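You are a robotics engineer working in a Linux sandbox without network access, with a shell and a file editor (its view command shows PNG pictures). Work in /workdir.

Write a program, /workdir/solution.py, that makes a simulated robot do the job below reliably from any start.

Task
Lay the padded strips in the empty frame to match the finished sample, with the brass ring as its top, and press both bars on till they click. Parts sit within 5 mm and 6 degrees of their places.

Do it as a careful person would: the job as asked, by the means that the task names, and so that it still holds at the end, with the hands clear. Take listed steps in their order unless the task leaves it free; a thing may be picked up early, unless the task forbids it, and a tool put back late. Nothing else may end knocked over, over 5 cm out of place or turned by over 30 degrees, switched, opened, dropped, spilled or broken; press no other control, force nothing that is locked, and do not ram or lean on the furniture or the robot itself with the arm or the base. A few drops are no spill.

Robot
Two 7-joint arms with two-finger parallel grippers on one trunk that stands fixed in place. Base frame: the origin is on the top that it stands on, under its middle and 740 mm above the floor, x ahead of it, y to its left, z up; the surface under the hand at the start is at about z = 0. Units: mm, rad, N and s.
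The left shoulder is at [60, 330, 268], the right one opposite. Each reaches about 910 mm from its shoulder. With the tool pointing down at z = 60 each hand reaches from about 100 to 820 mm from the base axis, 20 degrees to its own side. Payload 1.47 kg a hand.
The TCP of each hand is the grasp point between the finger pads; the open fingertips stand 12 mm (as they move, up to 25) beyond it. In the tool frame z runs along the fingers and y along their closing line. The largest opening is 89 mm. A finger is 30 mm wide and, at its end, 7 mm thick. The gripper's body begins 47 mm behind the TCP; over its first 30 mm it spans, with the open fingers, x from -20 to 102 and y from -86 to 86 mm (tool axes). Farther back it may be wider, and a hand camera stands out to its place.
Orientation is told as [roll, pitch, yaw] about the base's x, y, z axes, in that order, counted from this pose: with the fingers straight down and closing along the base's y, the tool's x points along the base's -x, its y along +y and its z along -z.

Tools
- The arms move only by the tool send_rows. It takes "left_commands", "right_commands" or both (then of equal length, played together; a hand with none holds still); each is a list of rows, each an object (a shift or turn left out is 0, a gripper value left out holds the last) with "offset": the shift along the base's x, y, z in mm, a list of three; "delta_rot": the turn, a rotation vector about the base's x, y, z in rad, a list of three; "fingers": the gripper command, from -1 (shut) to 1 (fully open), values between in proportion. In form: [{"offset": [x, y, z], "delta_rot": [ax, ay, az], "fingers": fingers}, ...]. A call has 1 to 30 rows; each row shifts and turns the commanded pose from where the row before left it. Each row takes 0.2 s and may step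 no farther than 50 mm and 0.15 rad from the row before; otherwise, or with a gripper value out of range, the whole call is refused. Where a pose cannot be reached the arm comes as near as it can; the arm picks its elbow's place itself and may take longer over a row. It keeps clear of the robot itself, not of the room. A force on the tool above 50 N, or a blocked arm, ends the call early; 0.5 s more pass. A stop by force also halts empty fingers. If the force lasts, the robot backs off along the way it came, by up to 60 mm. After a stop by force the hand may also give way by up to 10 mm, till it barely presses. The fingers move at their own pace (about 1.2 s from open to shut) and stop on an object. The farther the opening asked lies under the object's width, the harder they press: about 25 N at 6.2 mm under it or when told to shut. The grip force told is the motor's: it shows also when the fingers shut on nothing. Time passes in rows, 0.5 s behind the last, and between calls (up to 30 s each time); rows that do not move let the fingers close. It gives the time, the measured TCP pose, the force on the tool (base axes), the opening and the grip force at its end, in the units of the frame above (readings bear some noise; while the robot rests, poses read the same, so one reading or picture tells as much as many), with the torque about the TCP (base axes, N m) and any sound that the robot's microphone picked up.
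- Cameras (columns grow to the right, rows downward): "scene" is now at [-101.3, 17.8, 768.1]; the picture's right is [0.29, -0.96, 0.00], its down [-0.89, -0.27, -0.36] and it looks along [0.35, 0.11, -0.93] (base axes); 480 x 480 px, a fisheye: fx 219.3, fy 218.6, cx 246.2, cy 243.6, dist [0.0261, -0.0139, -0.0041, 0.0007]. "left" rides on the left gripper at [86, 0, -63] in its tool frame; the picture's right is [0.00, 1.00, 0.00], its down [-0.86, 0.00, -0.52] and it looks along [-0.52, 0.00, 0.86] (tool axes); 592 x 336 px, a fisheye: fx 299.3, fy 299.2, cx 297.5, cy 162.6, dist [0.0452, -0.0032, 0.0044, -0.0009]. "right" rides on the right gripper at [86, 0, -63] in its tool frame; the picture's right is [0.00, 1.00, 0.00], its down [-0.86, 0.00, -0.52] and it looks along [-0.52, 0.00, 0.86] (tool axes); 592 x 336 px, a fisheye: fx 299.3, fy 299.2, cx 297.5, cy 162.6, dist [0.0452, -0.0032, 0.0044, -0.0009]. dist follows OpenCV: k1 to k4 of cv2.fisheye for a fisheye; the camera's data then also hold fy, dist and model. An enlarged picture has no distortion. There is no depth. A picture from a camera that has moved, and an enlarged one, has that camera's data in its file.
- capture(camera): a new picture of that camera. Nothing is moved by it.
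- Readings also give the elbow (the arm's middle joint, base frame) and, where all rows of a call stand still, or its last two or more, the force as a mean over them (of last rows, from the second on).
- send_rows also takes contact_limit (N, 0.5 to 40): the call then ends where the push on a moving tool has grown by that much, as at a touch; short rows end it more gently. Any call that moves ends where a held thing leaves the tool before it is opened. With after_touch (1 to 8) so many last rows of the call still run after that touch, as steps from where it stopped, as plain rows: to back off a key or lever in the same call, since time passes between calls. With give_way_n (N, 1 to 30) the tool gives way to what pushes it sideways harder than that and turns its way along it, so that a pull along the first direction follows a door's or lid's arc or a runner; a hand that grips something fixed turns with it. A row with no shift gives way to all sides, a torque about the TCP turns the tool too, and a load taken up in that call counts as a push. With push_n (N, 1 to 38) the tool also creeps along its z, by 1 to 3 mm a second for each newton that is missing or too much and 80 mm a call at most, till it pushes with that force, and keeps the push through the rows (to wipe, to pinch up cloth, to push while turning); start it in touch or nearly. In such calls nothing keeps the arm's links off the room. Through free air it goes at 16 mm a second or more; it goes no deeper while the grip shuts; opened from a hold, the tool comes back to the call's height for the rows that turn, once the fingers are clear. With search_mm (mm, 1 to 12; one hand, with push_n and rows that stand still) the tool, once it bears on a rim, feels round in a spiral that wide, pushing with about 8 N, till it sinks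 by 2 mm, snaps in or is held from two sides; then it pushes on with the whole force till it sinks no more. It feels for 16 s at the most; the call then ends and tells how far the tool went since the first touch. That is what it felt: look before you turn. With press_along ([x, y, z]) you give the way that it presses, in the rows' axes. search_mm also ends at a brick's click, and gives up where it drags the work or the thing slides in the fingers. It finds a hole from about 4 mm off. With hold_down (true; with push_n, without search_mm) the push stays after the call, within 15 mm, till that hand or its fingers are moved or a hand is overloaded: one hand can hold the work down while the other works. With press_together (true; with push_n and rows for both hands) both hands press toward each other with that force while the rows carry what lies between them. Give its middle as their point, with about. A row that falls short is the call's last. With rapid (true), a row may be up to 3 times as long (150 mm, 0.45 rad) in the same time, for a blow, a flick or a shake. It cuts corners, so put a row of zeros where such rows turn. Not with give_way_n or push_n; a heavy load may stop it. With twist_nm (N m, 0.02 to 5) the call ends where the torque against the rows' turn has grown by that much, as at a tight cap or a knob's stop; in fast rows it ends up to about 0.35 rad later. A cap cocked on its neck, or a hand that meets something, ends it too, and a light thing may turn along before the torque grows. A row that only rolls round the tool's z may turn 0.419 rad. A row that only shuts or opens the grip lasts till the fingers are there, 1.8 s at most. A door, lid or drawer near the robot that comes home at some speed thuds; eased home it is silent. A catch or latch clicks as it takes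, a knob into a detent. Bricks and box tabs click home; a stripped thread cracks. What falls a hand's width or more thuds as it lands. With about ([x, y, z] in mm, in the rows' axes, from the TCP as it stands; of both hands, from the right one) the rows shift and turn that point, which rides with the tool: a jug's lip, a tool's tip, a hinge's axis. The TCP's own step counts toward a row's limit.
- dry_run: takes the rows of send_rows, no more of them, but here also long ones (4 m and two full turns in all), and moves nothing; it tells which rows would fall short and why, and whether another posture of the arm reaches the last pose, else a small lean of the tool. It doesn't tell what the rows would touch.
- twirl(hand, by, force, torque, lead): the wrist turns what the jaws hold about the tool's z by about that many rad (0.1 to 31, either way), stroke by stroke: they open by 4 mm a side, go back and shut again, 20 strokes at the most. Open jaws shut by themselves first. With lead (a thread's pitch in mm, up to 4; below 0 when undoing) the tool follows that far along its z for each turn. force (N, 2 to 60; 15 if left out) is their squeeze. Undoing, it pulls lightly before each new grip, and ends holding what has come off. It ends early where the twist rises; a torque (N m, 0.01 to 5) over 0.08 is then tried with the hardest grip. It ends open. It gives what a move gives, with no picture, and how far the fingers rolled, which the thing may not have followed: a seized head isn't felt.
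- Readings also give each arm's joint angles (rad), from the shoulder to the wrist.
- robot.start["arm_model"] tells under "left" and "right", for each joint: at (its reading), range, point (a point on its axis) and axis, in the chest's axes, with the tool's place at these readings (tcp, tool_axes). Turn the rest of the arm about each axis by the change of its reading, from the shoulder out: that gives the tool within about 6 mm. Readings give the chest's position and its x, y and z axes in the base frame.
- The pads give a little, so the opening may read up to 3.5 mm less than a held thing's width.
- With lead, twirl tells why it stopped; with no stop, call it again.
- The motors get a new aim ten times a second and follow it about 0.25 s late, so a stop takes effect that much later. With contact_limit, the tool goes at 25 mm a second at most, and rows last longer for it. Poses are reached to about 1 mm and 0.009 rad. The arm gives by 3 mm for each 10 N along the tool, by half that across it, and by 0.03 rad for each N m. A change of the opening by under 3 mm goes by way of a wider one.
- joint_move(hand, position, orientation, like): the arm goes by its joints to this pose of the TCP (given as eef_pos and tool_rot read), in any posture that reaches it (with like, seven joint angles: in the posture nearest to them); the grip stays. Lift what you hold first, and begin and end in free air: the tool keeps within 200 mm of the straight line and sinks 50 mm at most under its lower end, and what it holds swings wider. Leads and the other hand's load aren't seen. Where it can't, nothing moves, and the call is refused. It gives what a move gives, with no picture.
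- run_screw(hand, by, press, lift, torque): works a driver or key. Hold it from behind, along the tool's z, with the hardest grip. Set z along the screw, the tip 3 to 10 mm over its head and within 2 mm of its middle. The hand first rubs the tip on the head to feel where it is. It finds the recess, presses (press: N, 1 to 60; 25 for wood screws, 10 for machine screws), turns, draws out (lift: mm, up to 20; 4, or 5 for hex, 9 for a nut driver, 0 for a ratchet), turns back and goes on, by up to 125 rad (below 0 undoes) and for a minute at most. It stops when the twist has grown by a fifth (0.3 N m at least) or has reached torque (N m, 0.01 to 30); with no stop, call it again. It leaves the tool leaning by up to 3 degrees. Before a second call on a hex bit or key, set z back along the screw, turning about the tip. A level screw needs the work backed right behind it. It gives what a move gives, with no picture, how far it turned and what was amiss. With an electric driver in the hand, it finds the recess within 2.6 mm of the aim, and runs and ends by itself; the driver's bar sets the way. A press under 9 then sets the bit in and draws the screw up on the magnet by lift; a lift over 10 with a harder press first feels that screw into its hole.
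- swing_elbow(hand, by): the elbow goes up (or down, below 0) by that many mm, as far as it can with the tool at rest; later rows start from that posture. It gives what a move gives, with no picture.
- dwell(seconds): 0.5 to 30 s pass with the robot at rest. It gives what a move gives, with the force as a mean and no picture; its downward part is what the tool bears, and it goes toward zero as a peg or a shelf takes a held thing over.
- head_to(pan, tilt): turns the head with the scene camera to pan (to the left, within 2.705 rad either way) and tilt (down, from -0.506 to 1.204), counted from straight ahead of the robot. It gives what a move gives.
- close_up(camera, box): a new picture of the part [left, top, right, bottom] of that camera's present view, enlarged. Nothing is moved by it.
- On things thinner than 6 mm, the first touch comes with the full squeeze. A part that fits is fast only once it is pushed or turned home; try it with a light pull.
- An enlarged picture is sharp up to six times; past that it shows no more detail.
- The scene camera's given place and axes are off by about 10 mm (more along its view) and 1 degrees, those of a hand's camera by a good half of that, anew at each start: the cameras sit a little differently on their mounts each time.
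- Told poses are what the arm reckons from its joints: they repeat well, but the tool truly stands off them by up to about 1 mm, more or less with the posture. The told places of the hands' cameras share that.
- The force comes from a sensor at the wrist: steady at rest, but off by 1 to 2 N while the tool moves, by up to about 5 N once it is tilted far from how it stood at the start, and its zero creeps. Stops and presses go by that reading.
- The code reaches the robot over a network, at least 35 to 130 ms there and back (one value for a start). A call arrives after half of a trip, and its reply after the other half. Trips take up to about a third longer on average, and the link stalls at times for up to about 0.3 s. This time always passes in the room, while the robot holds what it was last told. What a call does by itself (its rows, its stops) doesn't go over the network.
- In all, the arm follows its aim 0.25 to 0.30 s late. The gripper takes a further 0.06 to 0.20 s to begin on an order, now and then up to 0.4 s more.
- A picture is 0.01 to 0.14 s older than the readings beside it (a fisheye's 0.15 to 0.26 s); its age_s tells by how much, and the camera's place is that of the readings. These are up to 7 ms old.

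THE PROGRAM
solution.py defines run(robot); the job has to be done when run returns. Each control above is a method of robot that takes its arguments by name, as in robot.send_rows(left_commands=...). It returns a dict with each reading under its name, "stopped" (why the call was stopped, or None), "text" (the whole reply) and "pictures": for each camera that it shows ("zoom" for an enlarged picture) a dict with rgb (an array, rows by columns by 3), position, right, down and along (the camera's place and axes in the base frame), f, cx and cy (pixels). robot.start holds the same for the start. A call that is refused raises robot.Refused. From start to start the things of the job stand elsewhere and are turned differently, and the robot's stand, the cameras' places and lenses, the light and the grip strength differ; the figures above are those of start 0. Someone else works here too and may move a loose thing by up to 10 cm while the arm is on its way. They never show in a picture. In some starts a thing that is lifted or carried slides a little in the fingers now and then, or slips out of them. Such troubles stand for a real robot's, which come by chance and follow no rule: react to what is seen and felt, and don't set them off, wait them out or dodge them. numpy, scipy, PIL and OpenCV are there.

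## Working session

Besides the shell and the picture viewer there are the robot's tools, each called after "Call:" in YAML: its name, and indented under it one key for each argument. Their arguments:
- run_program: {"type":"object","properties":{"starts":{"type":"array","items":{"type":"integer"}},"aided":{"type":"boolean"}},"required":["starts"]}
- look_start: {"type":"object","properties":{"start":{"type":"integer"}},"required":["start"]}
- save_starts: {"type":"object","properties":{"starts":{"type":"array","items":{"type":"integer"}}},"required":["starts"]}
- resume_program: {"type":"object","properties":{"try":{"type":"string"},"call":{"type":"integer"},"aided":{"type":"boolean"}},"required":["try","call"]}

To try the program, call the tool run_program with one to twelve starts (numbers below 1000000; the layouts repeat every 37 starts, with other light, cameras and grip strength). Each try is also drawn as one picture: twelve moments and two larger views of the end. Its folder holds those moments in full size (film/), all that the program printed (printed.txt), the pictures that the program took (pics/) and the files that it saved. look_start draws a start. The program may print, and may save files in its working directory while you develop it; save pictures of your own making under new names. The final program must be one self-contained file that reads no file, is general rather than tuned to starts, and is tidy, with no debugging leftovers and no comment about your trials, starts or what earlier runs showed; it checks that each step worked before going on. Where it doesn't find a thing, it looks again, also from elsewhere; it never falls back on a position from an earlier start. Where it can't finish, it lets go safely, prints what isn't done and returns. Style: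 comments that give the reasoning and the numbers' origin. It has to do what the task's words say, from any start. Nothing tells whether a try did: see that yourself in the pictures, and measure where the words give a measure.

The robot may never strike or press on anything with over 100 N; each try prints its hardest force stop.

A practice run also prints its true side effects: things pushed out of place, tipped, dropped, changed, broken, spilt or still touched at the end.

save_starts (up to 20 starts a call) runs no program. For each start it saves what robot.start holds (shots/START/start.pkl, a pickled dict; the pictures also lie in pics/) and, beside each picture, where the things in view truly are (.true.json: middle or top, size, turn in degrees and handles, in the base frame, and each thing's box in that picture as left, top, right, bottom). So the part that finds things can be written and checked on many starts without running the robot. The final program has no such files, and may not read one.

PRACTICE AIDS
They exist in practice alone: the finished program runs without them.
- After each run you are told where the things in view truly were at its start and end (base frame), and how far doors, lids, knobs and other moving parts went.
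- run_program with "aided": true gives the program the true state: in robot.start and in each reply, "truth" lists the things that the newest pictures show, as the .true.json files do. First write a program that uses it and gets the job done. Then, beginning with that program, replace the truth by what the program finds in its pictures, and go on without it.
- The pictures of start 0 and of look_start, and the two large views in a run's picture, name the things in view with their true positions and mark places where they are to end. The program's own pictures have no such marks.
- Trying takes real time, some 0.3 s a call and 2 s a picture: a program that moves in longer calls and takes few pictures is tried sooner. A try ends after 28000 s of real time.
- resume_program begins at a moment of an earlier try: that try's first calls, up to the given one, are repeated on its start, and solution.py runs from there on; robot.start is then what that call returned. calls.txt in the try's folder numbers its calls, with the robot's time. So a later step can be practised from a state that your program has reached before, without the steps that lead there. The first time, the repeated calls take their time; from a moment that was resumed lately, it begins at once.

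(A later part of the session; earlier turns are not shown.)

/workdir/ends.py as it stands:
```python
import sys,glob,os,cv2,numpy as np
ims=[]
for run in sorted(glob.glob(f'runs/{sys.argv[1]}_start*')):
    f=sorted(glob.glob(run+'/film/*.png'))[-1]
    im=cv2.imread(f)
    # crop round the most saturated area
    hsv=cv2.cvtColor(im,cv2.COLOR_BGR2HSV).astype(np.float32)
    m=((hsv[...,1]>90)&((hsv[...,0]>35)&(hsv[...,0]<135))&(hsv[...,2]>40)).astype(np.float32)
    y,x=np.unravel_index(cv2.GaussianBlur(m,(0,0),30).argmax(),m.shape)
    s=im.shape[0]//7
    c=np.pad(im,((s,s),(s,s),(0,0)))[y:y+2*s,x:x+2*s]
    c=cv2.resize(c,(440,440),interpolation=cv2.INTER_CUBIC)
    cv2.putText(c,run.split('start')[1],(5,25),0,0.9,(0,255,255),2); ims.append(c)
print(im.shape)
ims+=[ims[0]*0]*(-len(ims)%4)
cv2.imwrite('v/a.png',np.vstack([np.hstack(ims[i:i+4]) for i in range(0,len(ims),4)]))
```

Call:
run_program:
  starts: [212,220,221,222,223,224,225,226,227,228,229,230]

```text
start 212: the program ran to its end; ended at 1042 s after 666 calls; force stops 0; side effects: none; picture: runs/045_start212/film.png
truly, at the start (base frame, mm): patchwork frame middle [378.0, -277.0, 11.0], turned -94.0 degrees; long padded strip middle [245.0, 52.0, 17.0], turned -90.0 degrees; short padded strip middle [124.0, 67.0, 9.0], turned -55.0 degrees; short padded strip middle [293.0, 82.0, 17.0], turned -90.0 degrees; short padded strip middle [592.0, -116.0, 9.0], turned -165.0 degrees; long padded strip middle [349.0, 157.0, 17.0], turned 88.0 degrees; short padded strip middle [181.0, -314.0, 9.0], turned 11.0 degrees; short padded strip middle [389.0, 82.0, 17.0], turned -90.0 degrees; long padded strip middle [460.0, 114.0, 17.0], turned -85.0 degrees; short padded strip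 middle [97.0, -129.0, 9.0], turned 23.0 degrees; padded square middle [465.0, -76.0, 17.0], turned 1.0 degrees; short padded strip middle [175.0, -559.0, 14.0], turned 163.0 degrees; long padded strip middle [268.0, -688.0, 17.0], turned 57.0 degrees; long padded strip middle [293.0, -508.0, 17.0], turned -90.0 degrees; short padded strip middle [150.0, -661.0, 9.0], turned -91.0 degrees; long padded strip middle [424.0, -574.0, 17.0], turned 89.0 degrees
truly, at the end (base frame, mm): patchwork frame middle [378.0, -277.0, 11.0], turned -94.0 degrees; long padded strip middle [448.0, -283.0, 15.0], turned -94.0 degrees; short padded strip middle [361.0, -304.0, 15.0], turned 176.0 degrees; short padded strip middle [357.0, -343.0, 15.0], turned -4.0 degrees; short padded strip middle [355.0, -231.0, 15.0], turned 176.0 degrees; long padded strip middle [276.0, -280.0, 15.0], turned 86.0 degrees; short padded strip middle [354.0, -250.0, 15.0], turned -4.0 degrees; short padded strip middle [356.0, -210.0, 15.0], turned 176.0 degrees; long padded strip middle [315.0, -284.0, 15.0], turned -95.0 degrees; short padded strip middle [356.0, -362.0, 15.0], turned 176.0 degrees; padded square middle [362.0, -277.0, 15.0], turned -4.0 degrees; short padded strip middle [359.0, -190.0, 15.0], turned -4.0 degrees; long padded strip middle [335.0, -286.0, 15.0], turned 86.0 degrees; long padded strip middle [429.0, -282.0, 15.0], turned -94.0 degrees; short padded strip middle [359.0, -323.0, 15.0], turned -4.0 degrees; long padded strip middle [295.0, -282.0, 15.0], turned -94.0 degrees

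start 220: the program ran to its end; ended at 988 s after 672 calls; force stops 0; side effects: none; picture: runs/045_start220/film.png
truly, at the start (base frame, mm): patchwork frame middle [356.0, -166.0, 11.0], turned -90.0 degrees; long padded strip middle [89.0, 151.0, 9.0], turned -42.0 degrees; short padded strip middle [315.0, 55.0, 17.0], turned 7.0 degrees; short padded strip middle [396.0, 2.0, 17.0], turned 171.0 degrees; short padded strip middle [154.0, 23.0, 9.0], turned 30.0 degrees; long padded strip middle [336.0, 209.0, 17.0], turned 80.0 degrees; short padded strip middle [593.0, 110.0, 9.0], turned -125.0 degrees; short padded strip middle [389.0, 182.0, 17.0], turned -90.0 degrees; long padded strip middle [616.0, 7.0, 9.0], turned -163.0 degrees; short padded strip middle [443.0, 178.0, 17.0], turned 82.0 degrees; padded square middle [562.0, 187.0, 9.0], turned 15.0 degrees; short padded strip middle [269.0, -420.0, 17.0], turned -88.0 degrees; long padded strip middle [563.0, -443.0, 10.0], turned -71.0 degrees; long padded strip middle [316.0, -408.0, 17.0], turned -88.0 degrees; short padded strip middle [67.0, -465.0, 9.0], turned 129.0 degrees; long padded strip middle [152.0, -453.0, 9.0], turned 99.0 degrees
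truly, at the end (base frame, mm): patchwork frame middle [356.0, -167.0, 11.0], turned -90.0 degrees; long padded strip middle [426.0, -167.0, 15.0], turned -90.0 degrees; short padded strip middle [341.0, -195.0, 15.0], turned 1.0 degrees; short padded strip middle [340.0, -234.0, 15.0], turned -180.0 degrees; short padded strip middle [330.0, -123.0, 15.0], turned 1.0 degrees; long padded strip middle [254.0, -178.0, 15.0], turned 90.0 degrees; short padded strip middle [329.0, -142.0, 15.0], turned -180.0 degrees; short padded strip middle [330.0, -102.0, 15.0], turned -180.0 degrees; long padded strip middle [293.0, -179.0, 15.0], turned -90.0 degrees; short padded strip middle [340.0, -254.0, 15.0], turned 0.0 degrees; padded square middle [340.0, -168.0, 15.0], turned 0.0 degrees; short padded strip middle [329.0, -82.0, 15.0], turned 0.0 degrees; long padded strip middle [313.0, -179.0, 15.0], turned -89.0 degrees; long padded strip middle [406.0, -168.0, 15.0], turned -90.0 degrees; short padded strip middle [340.0, -215.0, 15.0], turned -180.0 degrees; long padded strip middle [274.0, -178.0, 15.0], turned 90.0 degrees

start 221: the program ran to its end; ended at 1026 s after 702 calls; force stops 0; side effects: none; picture: runs/045_start221/film.png
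truly, at the start (base frame, mm): patchwork frame middle [366.0, 230.0, 11.0], turned -90.0 degrees; long padded strip middle [245.0, 552.0, 17.0], turned -90.0 degrees; short padded strip middle [171.0, 284.0, 9.0], turned -89.0 degrees; short padded strip middle [294.0, 676.0, 16.0], turned -79.0 degrees; short padded strip middle [191.0, 425.0, 9.0], turned -92.0 degrees; long padded strip middle [341.0, 562.0, 17.0], turned -90.0 degrees; short padded strip middle [490.0, 404.0, 17.0], turned 140.0 degrees; short padded strip middle [94.0, 564.0, 9.0], turned 105.0 degrees; long padded strip middle [357.0, 444.0, 17.0], turned -168.0 degrees; short padded strip middle [413.0, 583.0, 17.0], turned -101.0 degrees; padded square middle [598.0, 392.0, 9.0], turned -94.0 degrees; short padded strip middle [405.0, -139.0, 17.0], turned 76.0 degrees; long padded strip middle [139.0, -223.0, 9.0], turned -35.0 degrees; long padded strip middle [293.0, -8.0, 17.0], turned -90.0 degrees; short padded strip middle [97.0, 52.0, 9.0], turned -120.0 degrees; long padded strip middle [170.0, 148.0, 9.0], turned -78.0 degrees
truly, at the end (base frame, mm): patchwork frame middle [365.0, 228.0, 11.0], turned -90.0 degrees; long padded strip middle [436.0, 229.0, 15.0], turned -90.0 degrees; short padded strip middle [349.0, 161.0, 15.0], turned -180.0 degrees; short padded strip middle [339.0, 273.0, 15.0], turned -180.0 degrees; long padded strip middle [263.0, 217.0, 15.0], turned 90.0 degrees; short padded strip middle [339.0, 254.0, 15.0], turned 0.0 degrees; short padded strip middle [339.0, 293.0, 15.0], turned 0.0 degrees; long padded strip middle [303.0, 217.0, 15.0], turned 90.0 degrees; short padded strip middle [349.0, 142.0, 15.0], turned -180.0 degrees; padded square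 middle [349.0, 228.0, 15.0], turned -90.0 degrees; short padded strip middle [339.0, 314.0, 15.0], turned 0.0 degrees; long padded strip middle [323.0, 218.0, 15.0], turned -90.0 degrees; long padded strip middle [415.0, 228.0, 15.0], turned -90.0 degrees; short padded strip middle [349.0, 181.0, 15.0], turned 0.0 degrees; long padded strip middle [283.0, 217.0, 15.0], turned -90.0 degrees; long padded strip middle [396.0, 228.0, 15.0], turned -90.0 degrees

start 222: the program ran to its end; ended at 1199 s after 783 calls; force stops 0; side effects: none; picture: runs/045_start222/film.png
truly, at the start (base frame, mm): patchwork frame middle [355.0, 225.0, 11.0], turned -91.0 degrees; long padded strip middle [592.0, 559.0, 9.0], turned -131.0 degrees; short padded strip middle [260.0, 447.0, 17.0], turned 169.0 degrees; short padded strip middle [293.0, 633.0, 17.0], turned -11.0 degrees; short padded strip middle [165.0, 275.0, 9.0], turned 120.0 degrees; long padded strip middle [167.0, 506.0, 9.0], turned -94.0 degrees; short padded strip middle [195.0, 377.0, 12.0], turned -145.0 degrees; short padded strip middle [380.0, 433.0, 17.0], turned 99.0 degrees; long padded strip middle [298.0, 553.0, 17.0], turned -39.0 degrees; short padded strip middle [437.0, 552.0, 17.0], turned -90.0 degrees; padded square middle [437.0, 428.0, 17.0], turned -90.0 degrees; short padded strip middle [149.0, -28.0, 13.0], turned -5.0 degrees; long padded strip middle [68.0, 164.0, 9.0], turned 141.0 degrees; long padded strip middle [293.0, -8.0, 17.0], turned -90.0 degrees; short padded strip middle [422.0, -57.0, 17.0], turned -13.0 degrees; long padded strip middle [397.0, -161.0, 17.0], turned -4.0 degrees
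truly, at the end (base frame, mm): patchwork frame middle [355.0, 225.0, 11.0], turned -91.0 degrees; long padded strip middle [425.0, 224.0, 15.0], turned -91.0 degrees; short padded strip middle [337.0, 158.0, 15.0], turned -1.0 degrees; short padded strip middle [329.0, 270.0, 15.0], turned 179.0 degrees; long padded strip middle [253.0, 216.0, 15.0], turned -91.0 degrees; short padded strip middle [329.0, 250.0, 15.0], turned 179.0 degrees; short padded strip middle [329.0, 290.0, 15.0], turned 179.0 degrees; long padded strip middle [293.0, 215.0, 15.0], turned -91.0 degrees; short padded strip middle [338.0, 139.0, 15.0], turned 179.0 degrees; padded square middle [339.0, 225.0, 15.0], turned -91.0 degrees; short padded strip middle [330.0, 311.0, 15.0], turned -1.0 degrees; long padded strip middle [312.0, 214.0, 15.0], turned 89.0 degrees; long padded strip middle [404.0, 223.0, 15.0], turned -91.0 degrees; short padded strip middle [338.0, 178.0, 15.0], turned -1.0 degrees; long padded strip middle [273.0, 216.0, 15.0], turned 89.0 degrees; long padded strip middle [384.0, 223.0, 15.0], turned 89.0 degrees

start 223: the program ran to its end; ended at 1400 s after 936 calls; force stops 0; side effects: none; picture: runs/045_start223/film.png
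truly, at the start (base frame, mm): patchwork frame middle [366.0, 230.0, 11.0], turned -90.0 degrees; long padded strip middle [245.0, 552.0, 17.0], turned -90.0 degrees; short padded strip middle [425.0, 422.0, 17.0], turned -163.0 degrees; short padded strip middle [293.0, 582.0, 17.0], turned -90.0 degrees; short padded strip middle [281.0, 398.0, 17.0], turned -47.0 degrees; long padded strip middle [343.0, 587.0, 17.0], turned -93.0 degrees; short padded strip middle [389.0, 663.0, 17.0], turned -77.0 degrees; short padded strip middle [138.0, 459.0, 9.0], turned 76.0 degrees; long padded strip middle [429.0, 503.0, 17.0], turned -105.0 degrees; short padded strip middle [611.0, 483.0, 9.0], turned 109.0 degrees; padded square middle [199.0, 245.0, 9.0], turned 116.0 degrees; short padded strip middle [245.0, -18.0, 17.0], turned -90.0 degrees; long padded strip middle [337.0, -44.0, 17.0], turned -176.0 degrees; long padded strip middle [144.0, 107.0, 9.0], turned 40.0 degrees; short padded strip middle [572.0, -21.0, 9.0], turned -174.0 degrees; long padded strip middle [113.0, -87.0, 9.0], turned 90.0 degrees
truly, at the end (base frame, mm): patchwork frame middle [366.0, 229.0, 11.0], turned -90.0 degrees; long padded strip middle [436.0, 230.0, 15.0], turned -90.0 degrees; short padded strip middle [350.0, 162.0, 15.0], turned -180.0 degrees; short padded strip middle [339.0, 275.0, 15.0], turned -180.0 degrees; long padded strip middle [264.0, 218.0, 15.0], turned -90.0 degrees; short padded strip middle [339.0, 255.0, 15.0], turned 0.0 degrees; short padded strip middle [339.0, 294.0, 15.0], turned -180.0 degrees; long padded strip middle [303.0, 218.0, 15.0], turned -90.0 degrees; short padded strip middle [349.0, 143.0, 15.0], turned 0.0 degrees; padded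 square middle [349.0, 229.0, 15.0], turned 0.0 degrees; short padded strip middle [339.0, 315.0, 15.0], turned 0.0 degrees; long padded strip middle [323.0, 219.0, 15.0], turned -89.0 degrees; long padded strip middle [415.0, 229.0, 15.0], turned 90.0 degrees; short padded strip middle [349.0, 182.0, 15.0], turned -180.0 degrees; long padded strip middle [283.0, 218.0, 15.0], turned 90.0 degrees; long padded strip middle [395.0, 228.0, 15.0], turned -89.0 degrees

start 224: the program ran to its end; ended at 1053 s after 715 calls; force stops 0; side effects: none; picture: runs/045_start224/film.png
truly, at the start (base frame, mm): patchwork frame middle [367.0, -170.0, 11.0], turned -90.0 degrees; long padded strip middle [245.0, 152.0, 17.0], turned -90.0 degrees; short padded strip middle [156.0, -108.0, 9.0], turned 170.0 degrees; short padded strip middle [289.0, 236.0, 17.0], turned 103.0 degrees; short padded strip middle [452.0, -44.0, 10.0], turned 6.0 degrees; long padded strip middle [341.0, 162.0, 17.0], turned -90.0 degrees; short padded strip middle [122.0, 160.0, 9.0], turned 49.0 degrees; short padded strip middle [433.0, 273.0, 15.0], turned 171.0 degrees; long padded strip middle [622.0, 66.0, 9.0], turned 65.0 degrees; short padded strip middle [437.0, 152.0, 17.0], turned -90.0 degrees; padded square middle [138.0, -6.0, 9.0], turned 18.0 degrees; short padded strip middle [226.0, -424.0, 17.0], turned 173.0 degrees; long padded strip middle [400.0, -577.0, 17.0], turned 103.0 degrees; long padded strip middle [60.0, -513.0, 9.0], turned -62.0 degrees; short padded strip middle [542.0, -456.0, 14.0], turned -180.0 degrees; long padded strip middle [352.0, -378.0, 17.0], turned -93.0 degrees
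truly, at the end (base frame, mm): patchwork frame middle [366.0, -171.0, 11.0], turned -90.0 degrees; long padded strip middle [437.0, -171.0, 15.0], turned -90.0 degrees; short padded strip middle [350.0, -197.0, 15.0], turned -180.0 degrees; short padded strip middle [350.0, -238.0, 15.0], turned -180.0 degrees; short padded strip middle [340.0, -126.0, 15.0], turned 0.0 degrees; long padded strip middle [264.0, -182.0, 15.0], turned -90.0 degrees; short padded strip middle [339.0, -146.0, 15.0], turned 0.0 degrees; short padded strip middle [340.0, -106.0, 15.0], turned 0.0 degrees; long padded strip middle [304.0, -182.0, 15.0], turned 90.0 degrees; short padded strip middle [350.0, -258.0, 15.0], turned 180.0 degrees; padded square middle [350.0, -171.0, 15.0], turned 90.0 degrees; short padded strip middle [341.0, -86.0, 15.0], turned 0.0 degrees; long padded strip middle [323.0, -182.0, 15.0], turned 90.0 degrees; long padded strip middle [416.0, -172.0, 15.0], turned -90.0 degrees; short padded strip middle [350.0, -218.0, 15.0], turned -180.0 degrees; long padded strip middle [284.0, -182.0, 15.0], turned -90.0 degrees

start 225: the program ran to its end; ended at 936 s after 661 calls; force stops 0; side effects: none; picture: runs/045_start225/film.png
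truly, at the start (base frame, mm): patchwork frame middle [361.0, 259.0, 11.0], turned -94.0 degrees; long padded strip middle [142.0, 486.0, 9.0], turned 142.0 degrees; short padded strip middle [437.0, 701.0, 17.0], turned 110.0 degrees; short padded strip middle [208.0, 661.0, 16.0], turned -134.0 degrees; short padded strip middle [295.0, 477.0, 17.0], turned -87.0 degrees; long padded strip middle [337.0, 593.0, 17.0], turned -87.0 degrees; short padded strip middle [153.0, 234.0, 9.0], turned -37.0 degrees; short padded strip middle [383.0, 616.0, 17.0], turned -87.0 degrees; long padded strip middle [458.0, 446.0, 17.0], turned 23.0 degrees; short padded strip middle [433.0, 589.0, 17.0], turned -87.0 degrees; padded square middle [306.0, 712.0, 13.0], turned -12.0 degrees; short padded strip middle [199.0, -58.0, 15.0], turned 59.0 degrees; long padded strip middle [379.0, -161.0, 17.0], turned -81.0 degrees; long padded strip middle [293.0, -8.0, 17.0], turned -90.0 degrees; short padded strip middle [567.0, 21.0, 9.0], turned -134.0 degrees; long padded strip middle [211.0, -264.0, 9.0], turned -179.0 degrees
truly, at the end (base frame, mm): patchwork frame middle [358.0, 258.0, 11.0], turned -93.0 degrees; long padded strip middle [429.0, 254.0, 15.0], turned 87.0 degrees; short padded strip middle [338.0, 192.0, 15.0], turned -3.0 degrees; short padded strip middle [335.0, 305.0, 15.0], turned -3.0 degrees; long padded strip middle [256.0, 253.0, 15.0], turned -93.0 degrees; short padded strip middle [334.0, 285.0, 15.0], turned -3.0 degrees; short padded strip middle [336.0, 325.0, 15.0], turned -3.0 degrees; long padded strip middle [295.0, 251.0, 15.0], turned -93.0 degrees; short padded strip middle [337.0, 173.0, 15.0], turned 177.0 degrees; padded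 square middle [342.0, 259.0, 15.0], turned -2.0 degrees; short padded strip middle [337.0, 345.0, 15.0], turned 177.0 degrees; long padded strip middle [315.0, 250.0, 15.0], turned -92.0 degrees; long padded strip middle [408.0, 255.0, 15.0], turned -93.0 degrees; short padded strip middle [339.0, 212.0, 15.0], turned -3.0 degrees; long padded strip middle [276.0, 252.0, 15.0], turned -93.0 degrees; long padded strip middle [388.0, 255.0, 15.0], turned -93.0 degrees

start 226: the program ran to its end; ended at 1043 s after 729 calls; force stops 0; side effects: none; picture: runs/045_start226/film.png
truly, at the start (base frame, mm): patchwork frame middle [359.0, 237.0, 11.0], turned -92.0 degrees; long padded strip middle [245.0, 552.0, 17.0], turned -90.0 degrees; short padded strip middle [186.0, 610.0, 9.0], turned 127.0 degrees; short padded strip middle [193.0, 433.0, 9.0], turned -91.0 degrees; short padded strip middle [419.0, 574.0, 17.0], turned 66.0 degrees; long padded strip middle [341.0, 562.0, 17.0], turned -90.0 degrees; short padded strip middle [152.0, 247.0, 9.0], turned -172.0 degrees; short padded strip middle [654.0, 471.0, 9.0], turned 175.0 degrees; long padded strip middle [117.0, 575.0, 9.0], turned 65.0 degrees; short padded strip middle [539.0, 564.0, 15.0], turned 19.0 degrees; padded square middle [290.0, 555.0, 17.0], turned -65.0 degrees; short padded strip middle [152.0, -163.0, 9.0], turned 99.0 degrees; long padded strip middle [239.0, -268.0, 9.0], turned -42.0 degrees; long padded strip middle [326.0, 53.0, 17.0], turned -4.0 degrees; short padded strip middle [141.0, 92.0, 9.0], turned 6.0 degrees; long padded strip middle [540.0, -42.0, 10.0], turned 102.0 degrees
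truly, at the end (base frame, mm): patchwork frame middle [359.0, 237.0, 11.0], turned -92.0 degrees; long padded strip middle [430.0, 234.0, 15.0], turned -92.0 degrees; short padded strip middle [341.0, 171.0, 15.0], turned 178.0 degrees; short padded strip middle [335.0, 284.0, 15.0], turned 178.0 degrees; long padded strip middle [256.0, 230.0, 15.0], turned 88.0 degrees; short padded strip middle [334.0, 264.0, 15.0], turned 178.0 degrees; short padded strip middle [335.0, 304.0, 15.0], turned -2.0 degrees; long padded strip middle [296.0, 228.0, 15.0], turned -92.0 degrees; short padded strip middle [340.0, 151.0, 15.0], turned -2.0 degrees; padded square middle [343.0, 238.0, 15.0], turned -92.0 degrees; short padded strip middle [336.0, 324.0, 15.0], turned 178.0 degrees; long padded strip middle [316.0, 228.0, 15.0], turned 89.0 degrees; long padded strip middle [409.0, 235.0, 15.0], turned 88.0 degrees; short padded strip middle [340.0, 190.0, 15.0], turned -2.0 degrees; long padded strip middle [276.0, 230.0, 15.0], turned 88.0 degrees; long padded strip middle [389.0, 235.0, 15.0], turned 88.0 degrees

start 227: the program ran to its end; ended at 1075 s after 738 calls; force stops 0; side effects: none; picture: runs/045_start227/film.png
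truly, at the start (base frame, mm): patchwork frame middle [372.0, 224.0, 11.0], turned -89.0 degrees; long padded strip middle [230.0, 642.0, 17.0], turned 86.0 degrees; short padded strip middle [173.0, 405.0, 9.0], turned -94.0 degrees; short padded strip middle [293.0, 582.0, 17.0], turned -90.0 degrees; short padded strip middle [137.0, 616.0, 9.0], turned 154.0 degrees; long padded strip middle [341.0, 562.0, 17.0], turned -90.0 degrees; short padded strip middle [162.0, 217.0, 9.0], turned 65.0 degrees; short padded strip middle [389.0, 582.0, 17.0], turned -90.0 degrees; long padded strip middle [427.0, 404.0, 17.0], turned 117.0 degrees; short padded strip middle [437.0, 552.0, 17.0], turned -90.0 degrees; padded square middle [586.0, 394.0, 9.0], turned -87.0 degrees; short padded strip middle [199.0, 1.0, 15.0], turned 52.0 degrees; long padded strip middle [168.0, -262.0, 9.0], turned 47.0 degrees; long padded strip middle [293.0, -8.0, 17.0], turned -90.0 degrees; short padded strip middle [163.0, -133.0, 9.0], turned 108.0 degrees; long padded strip middle [525.0, -138.0, 15.0], turned -111.0 degrees
truly, at the end (base frame, mm): patchwork frame middle [372.0, 223.0, 11.0], turned -89.0 degrees; long padded strip middle [442.0, 224.0, 15.0], turned 91.0 degrees; short padded strip middle [356.0, 156.0, 15.0], turned -179.0 degrees; short padded strip middle [344.0, 268.0, 15.0], turned -179.0 degrees; long padded strip middle [270.0, 211.0, 15.0], turned -89.0 degrees; short padded strip middle [344.0, 248.0, 15.0], turned 1.0 degrees; short padded strip middle [344.0, 288.0, 15.0], turned 1.0 degrees; long padded strip middle [309.0, 211.0, 15.0], turned 91.0 degrees; short padded strip middle [357.0, 136.0, 15.0], turned -179.0 degrees; padded square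 middle [355.0, 221.0, 15.0], turned -179.0 degrees; short padded strip middle [344.0, 308.0, 15.0], turned -179.0 degrees; long padded strip middle [329.0, 211.0, 15.0], turned 91.0 degrees; long padded strip middle [421.0, 223.0, 15.0], turned -89.0 degrees; short padded strip middle [356.0, 175.0, 15.0], turned -179.0 degrees; long padded strip middle [289.0, 211.0, 15.0], turned -89.0 degrees; long padded strip middle [401.0, 222.0, 15.0], turned 91.0 degrees

start 228: the program ran to its end; ended at 977 s after 668 calls; force stops 0; side effects: none; picture: runs/045_start228/film.png
truly, at the start (base frame, mm): patchwork frame middle [382.0, -170.0, 11.0], turned -90.0 degrees; long padded strip middle [157.0, 125.0, 14.0], turned -1.0 degrees; short padded strip middle [260.0, 227.0, 17.0], turned -179.0 degrees; short padded strip middle [138.0, 176.0, 9.0], turned -177.0 degrees; short padded strip middle [150.0, 47.0, 9.0], turned -155.0 degrees; long padded strip middle [347.0, 172.0, 17.0], turned -91.0 degrees; short padded strip middle [177.0, -219.0, 9.0], turned -25.0 degrees; short padded strip middle [409.0, 203.0, 17.0], turned 116.0 degrees; long padded strip middle [121.0, -78.0, 9.0], turned 171.0 degrees; short padded strip middle [302.0, 135.0, 17.0], turned 88.0 degrees; padded square middle [415.0, 27.0, 17.0], turned -8.0 degrees; short padded strip middle [241.0, -660.0, 14.0], turned 80.0 degrees; long padded strip middle [179.0, -396.0, 9.0], turned 128.0 degrees; long padded strip middle [527.0, -463.0, 14.0], turned -76.0 degrees; short padded strip middle [448.0, -658.0, 9.0], turned 140.0 degrees; long padded strip middle [272.0, -372.0, 17.0], turned 101.0 degrees
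truly, at the end (base frame, mm): patchwork frame middle [380.0, -171.0, 11.0], turned -90.0 degrees; long padded strip middle [451.0, -170.0, 15.0], turned -90.0 degrees; short padded strip middle [363.0, -197.0, 15.0], turned -180.0 degrees; short padded strip middle [364.0, -238.0, 15.0], turned -180.0 degrees; short padded strip middle [354.0, -126.0, 15.0], turned -180.0 degrees; long padded strip middle [278.0, -182.0, 15.0], turned -90.0 degrees; short padded strip middle [354.0, -146.0, 15.0], turned 0.0 degrees; short padded strip middle [353.0, -106.0, 15.0], turned -180.0 degrees; long padded strip middle [318.0, -182.0, 15.0], turned 90.0 degrees; short padded strip middle [365.0, -257.0, 15.0], turned 0.0 degrees; padded square middle [364.0, -171.0, 15.0], turned 0.0 degrees; short padded strip middle [354.0, -85.0, 15.0], turned -180.0 degrees; long padded strip middle [337.0, -181.0, 15.0], turned 90.0 degrees; long padded strip middle [430.0, -171.0, 15.0], turned -90.0 degrees; short padded strip middle [365.0, -218.0, 15.0], turned -180.0 degrees; long padded strip middle [298.0, -182.0, 15.0], turned 90.0 degrees

start 229: the program ran to its end; ended at 1041 s after 710 calls; force stops 0; side effects: none; picture: runs/045_start229/film.png
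truly, at the start (base frame, mm): patchwork frame middle [354.0, -278.0, 11.0], turned -88.0 degrees; long padded strip middle [193.0, -47.0, 9.0], turned -89.0 degrees; short padded strip middle [142.0, -258.0, 9.0], turned 152.0 degrees; short padded strip middle [279.0, 150.0, 17.0], turned 72.0 degrees; short padded strip middle [140.0, -12.0, 9.0], turned -84.0 degrees; long padded strip middle [341.0, 62.0, 17.0], turned -90.0 degrees; short padded strip middle [260.0, 35.0, 17.0], turned 12.0 degrees; short padded strip middle [389.0, 82.0, 17.0], turned -90.0 degrees; long padded strip middle [245.0, -78.0, 17.0], turned 105.0 degrees; short padded strip middle [638.0, -78.0, 9.0], turned -137.0 degrees; padded square middle [419.0, -61.0, 17.0], turned 13.0 degrees; short padded strip middle [274.0, -500.0, 17.0], turned -62.0 degrees; long padded strip middle [373.0, -449.0, 17.0], turned 54.0 degrees; long padded strip middle [335.0, -731.0, 15.0], turned -98.0 degrees; short padded strip middle [168.0, -436.0, 9.0], turned -43.0 degrees; long padded strip middle [153.0, -558.0, 9.0], turned -48.0 degrees
truly, at the end (base frame, mm): patchwork frame middle [353.0, -280.0, 11.0], turned -88.0 degrees; long padded strip middle [424.0, -278.0, 15.0], turned 92.0 degrees; short padded strip middle [338.0, -308.0, 15.0], turned -178.0 degrees; short padded strip middle [339.0, -348.0, 15.0], turned 2.0 degrees; short padded strip middle [325.0, -237.0, 15.0], turned -178.0 degrees; long padded strip middle [252.0, -295.0, 15.0], turned 92.0 degrees; short padded strip middle [326.0, -257.0, 15.0], turned -178.0 degrees; short padded strip middle [324.0, -216.0, 15.0], turned -178.0 degrees; long padded strip middle [291.0, -294.0, 15.0], turned 92.0 degrees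; short padded strip middle [340.0, -367.0, 15.0], turned -178.0 degrees; padded square middle [337.0, -282.0, 15.0], turned 2.0 degrees; short padded strip middle [324.0, -196.0, 15.0], turned 2.0 degrees; long padded strip middle [311.0, -293.0, 15.0], turned 92.0 degrees; long padded strip middle [403.0, -279.0, 15.0], turned -88.0 degrees; short padded strip middle [339.0, -328.0, 15.0], turned -178.0 degrees; long padded strip middle [271.0, -294.0, 15.0], turned 92.0 degrees

start 230: the program ran to its end; ended at 1236 s after 800 calls; force stops 0; side effects: none; picture: runs/045_start230/film.png
truly, at the start (base frame, mm): patchwork frame middle [367.0, 137.0, 11.0], turned -89.0 degrees; long padded strip middle [241.0, 458.0, 17.0], turned -87.0 degrees; short padded strip middle [281.0, 267.0, 10.0], turned -9.0 degrees; short padded strip middle [288.0, 490.0, 17.0], turned -87.0 degrees; short padded strip middle [295.0, 356.0, 17.0], turned -87.0 degrees; long padded strip middle [433.0, 447.0, 17.0], turned -83.0 degrees; short padded strip middle [96.0, 463.0, 9.0], turned 70.0 degrees; short padded strip middle [442.0, 576.0, 17.0], turned 7.0 degrees; long padded strip middle [176.0, 87.0, 9.0], turned -124.0 degrees; short padded strip middle [382.0, 415.0, 17.0], turned 96.0 degrees; padded square middle [153.0, 329.0, 9.0], turned -52.0 degrees; short padded strip middle [216.0, -81.0, 16.0], turned -98.0 degrees; long padded strip middle [481.0, 5.0, 10.0], turned 178.0 degrees; long padded strip middle [347.0, -230.0, 17.0], turned 146.0 degrees; short padded strip middle [404.0, -334.0, 10.0], turned -160.0 degrees; long padded strip middle [89.0, 3.0, 9.0], turned 103.0 degrees
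truly, at the end (base frame, mm): patchwork frame middle [367.0, 137.0, 11.0], turned -89.0 degrees; long padded strip middle [437.0, 138.0, 15.0], turned -90.0 degrees; short padded strip middle [351.0, 70.0, 15.0], turned -179.0 degrees; short padded strip middle [340.0, 182.0, 15.0], turned -180.0 degrees; long padded strip middle [265.0, 126.0, 15.0], turned -89.0 degrees; short padded strip middle [340.0, 162.0, 15.0], turned 1.0 degrees; short padded strip middle [340.0, 202.0, 15.0], turned 1.0 degrees; long padded strip middle [305.0, 126.0, 15.0], turned -89.0 degrees; short padded strip middle [351.0, 50.0, 15.0], turned 1.0 degrees; padded square middle [350.0, 135.0, 15.0], turned -89.0 degrees; short padded strip middle [340.0, 222.0, 15.0], turned 0.0 degrees; long padded strip middle [325.0, 125.0, 15.0], turned 91.0 degrees; long padded strip middle [416.0, 137.0, 15.0], turned -90.0 degrees; short padded strip middle [352.0, 90.0, 15.0], turned -179.0 degrees; long padded strip middle [284.0, 126.0, 15.0], turned 91.0 degrees; long padded strip middle [397.0, 136.0, 15.0], turned 91.0 degrees
```

```bash
cd /workdir && for d in runs/045_*; do echo "== $d"; grep -E "TROUBLE|END|no click" $d/printed.txt | cut -c1-170; done; python3 ends.py 045
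```

```text
== runs/045_start212
 464 #300 TROUBLE the views of the yellow piece of 32 mm don't agree
1042 #666 END real=1510.94
== runs/045_start220
 988 #672 END real=1433.00
== runs/045_start221
  97 #71 TROUBLE the fingers didn't get down beside the white piece of 172 mm
 114 #81 TROUBLE the fingers didn't get down beside the white piece of 172 mm
1026 #702 END real=1445.08
== runs/045_start222
 157 #105 TROUBLE the white piece of 172 mm slipped out of the fingers
 159 #107 TROUBLE the right arm was stopped: stopped (right hand): the held thing left the tool; the commanded pose is now the measured one
 177 #118 TROUBLE the fingers didn't get down beside the white piece of 172 mm
 247 #156 TROUBLE the fingers shut to 18.0 mm on the white piece of 172 mm
 401 #251 TROUBLE the right arm was stopped: stopped (right hand): the held thing left the tool; the commanded pose is now the measured one
 487 #309 TROUBLE what was taken for the cream piece of 92 mm is the cream piece of 72 mm
1199 #783 END real=1670.52
== runs/045_start223
 233 #162 TROUBLE the left arm was stopped: stopped (left hand): the held thing left the tool; the commanded pose is now the measured one
 257 #179 TROUBLE the fingers shut to 18.0 mm on the pink piece of 132 mm
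 625 #428 TROUBLE the left arm was stopped: stopped (left hand): the held thing left the tool; the commanded pose is now the measured one
 950 #646 TROUBLE the right arm was stopped: stopped (right hand): the held thing left the tool; the commanded pose is now the measured one
 963 #657 TROUBLE the views of the teal piece of 172 mm don't agree
 974 #665 TROUBLE the views of the teal piece of 172 mm don't agree
 986 #672 TROUBLE the views of the teal piece of 172 mm don't agree
1014 #688 TROUBLE the fingers didn't get down beside the teal piece of 172 mm
1031 #699 TROUBLE the views of the teal piece of 172 mm don't agree
1054 #715 TROUBLE the fingers didn't get down beside the teal piece of 172 mm
1075 #726 TROUBLE the views of the teal piece of 172 mm don't agree
1097 #738 TROUBLE the views of the teal piece of 172 mm don't agree
1122 #751 TROUBLE the fingers didn't get down beside the teal piece of 172 mm
1182 #783 TROUBLE the fingers didn't get down beside the teal piece of 172 mm
1198 #794 TROUBLE what was taken for the teal piece of 172 mm is the teal piece of 192 mm
1400 #936 END real=1913.89
== runs/045_start224
 148 #107 TROUBLE the right arm fell short: stopped in row 4 (right hand): the held thing left the tool; the commanded pose is now the measured one
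 150 #109 TROUBLE the right arm was stopped: stopped (right hand): the held thing left the tool; the commanded pose is now the measured one
 207 #149 TROUBLE the fingers shut to 0.0 mm on the pink piece of 132 mm
 587 #410 TROUBLE the fingers shut to 18.1 mm on the orange piece of 92 mm
1053 #715 END real=1535.81
== runs/045_start225
 736 #519 TROUBLE the left arm fell short: None
 936 #661 END real=1398.41
== runs/045_start226
 226 #158 TROUBLE the fingers shut to 17.8 mm on the pink piece of 132 mm
 479 #330 TROUBLE the fingers shut to 0.0 mm on the yellow piece of 52 mm
 890 #622 TROUBLE the teal piece of 192 mm doesn't lie flat in its place: its top is off by 3.7 mm
1043 #729 END real=1496.13
== runs/045_start227
 147 #101 TROUBLE the white piece of 172 mm met something 5.0 mm too high
 348 #243 TROUBLE the fingers shut to 0.0 mm on the cream piece of 72 mm
 371 #259 TROUBLE the cream piece of 72 mm slipped out of the fingers
1075 #738 END real=1533.89
== runs/045_start228
 856 #592 TROUBLE the right arm fell short: stopped in row 5 (right hand): the held thing left the tool; the commanded pose is now the measured one
 977 #668 END real=1397.66
== runs/045_start229
 171 #117 TROUBLE the views of the white piece of 152 mm don't agree
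 884 #606 TROUBLE the teal piece of 192 mm met something 5.3 mm too high
 898 #616 TROUBLE the teal piece of 192 mm met something 6.8 mm too high
1041 #710 END real=1484.80
== runs/045_start230
   4 #2 TROUBLE joint_move was refused: it found no way there; nothing moved
 335 #230 TROUBLE the fingers shut to 18.1 mm on the cream piece of 72 mm
 529 #346 TROUBLE the right arm fell short: None
 559 #361 TROUBLE the right arm fell short: None
 578 #373 TROUBLE the fingers shut to 18.1 mm on the yellow piece of 32 mm
1236 #800 END real=1698.62
(400, 640, 3)
```

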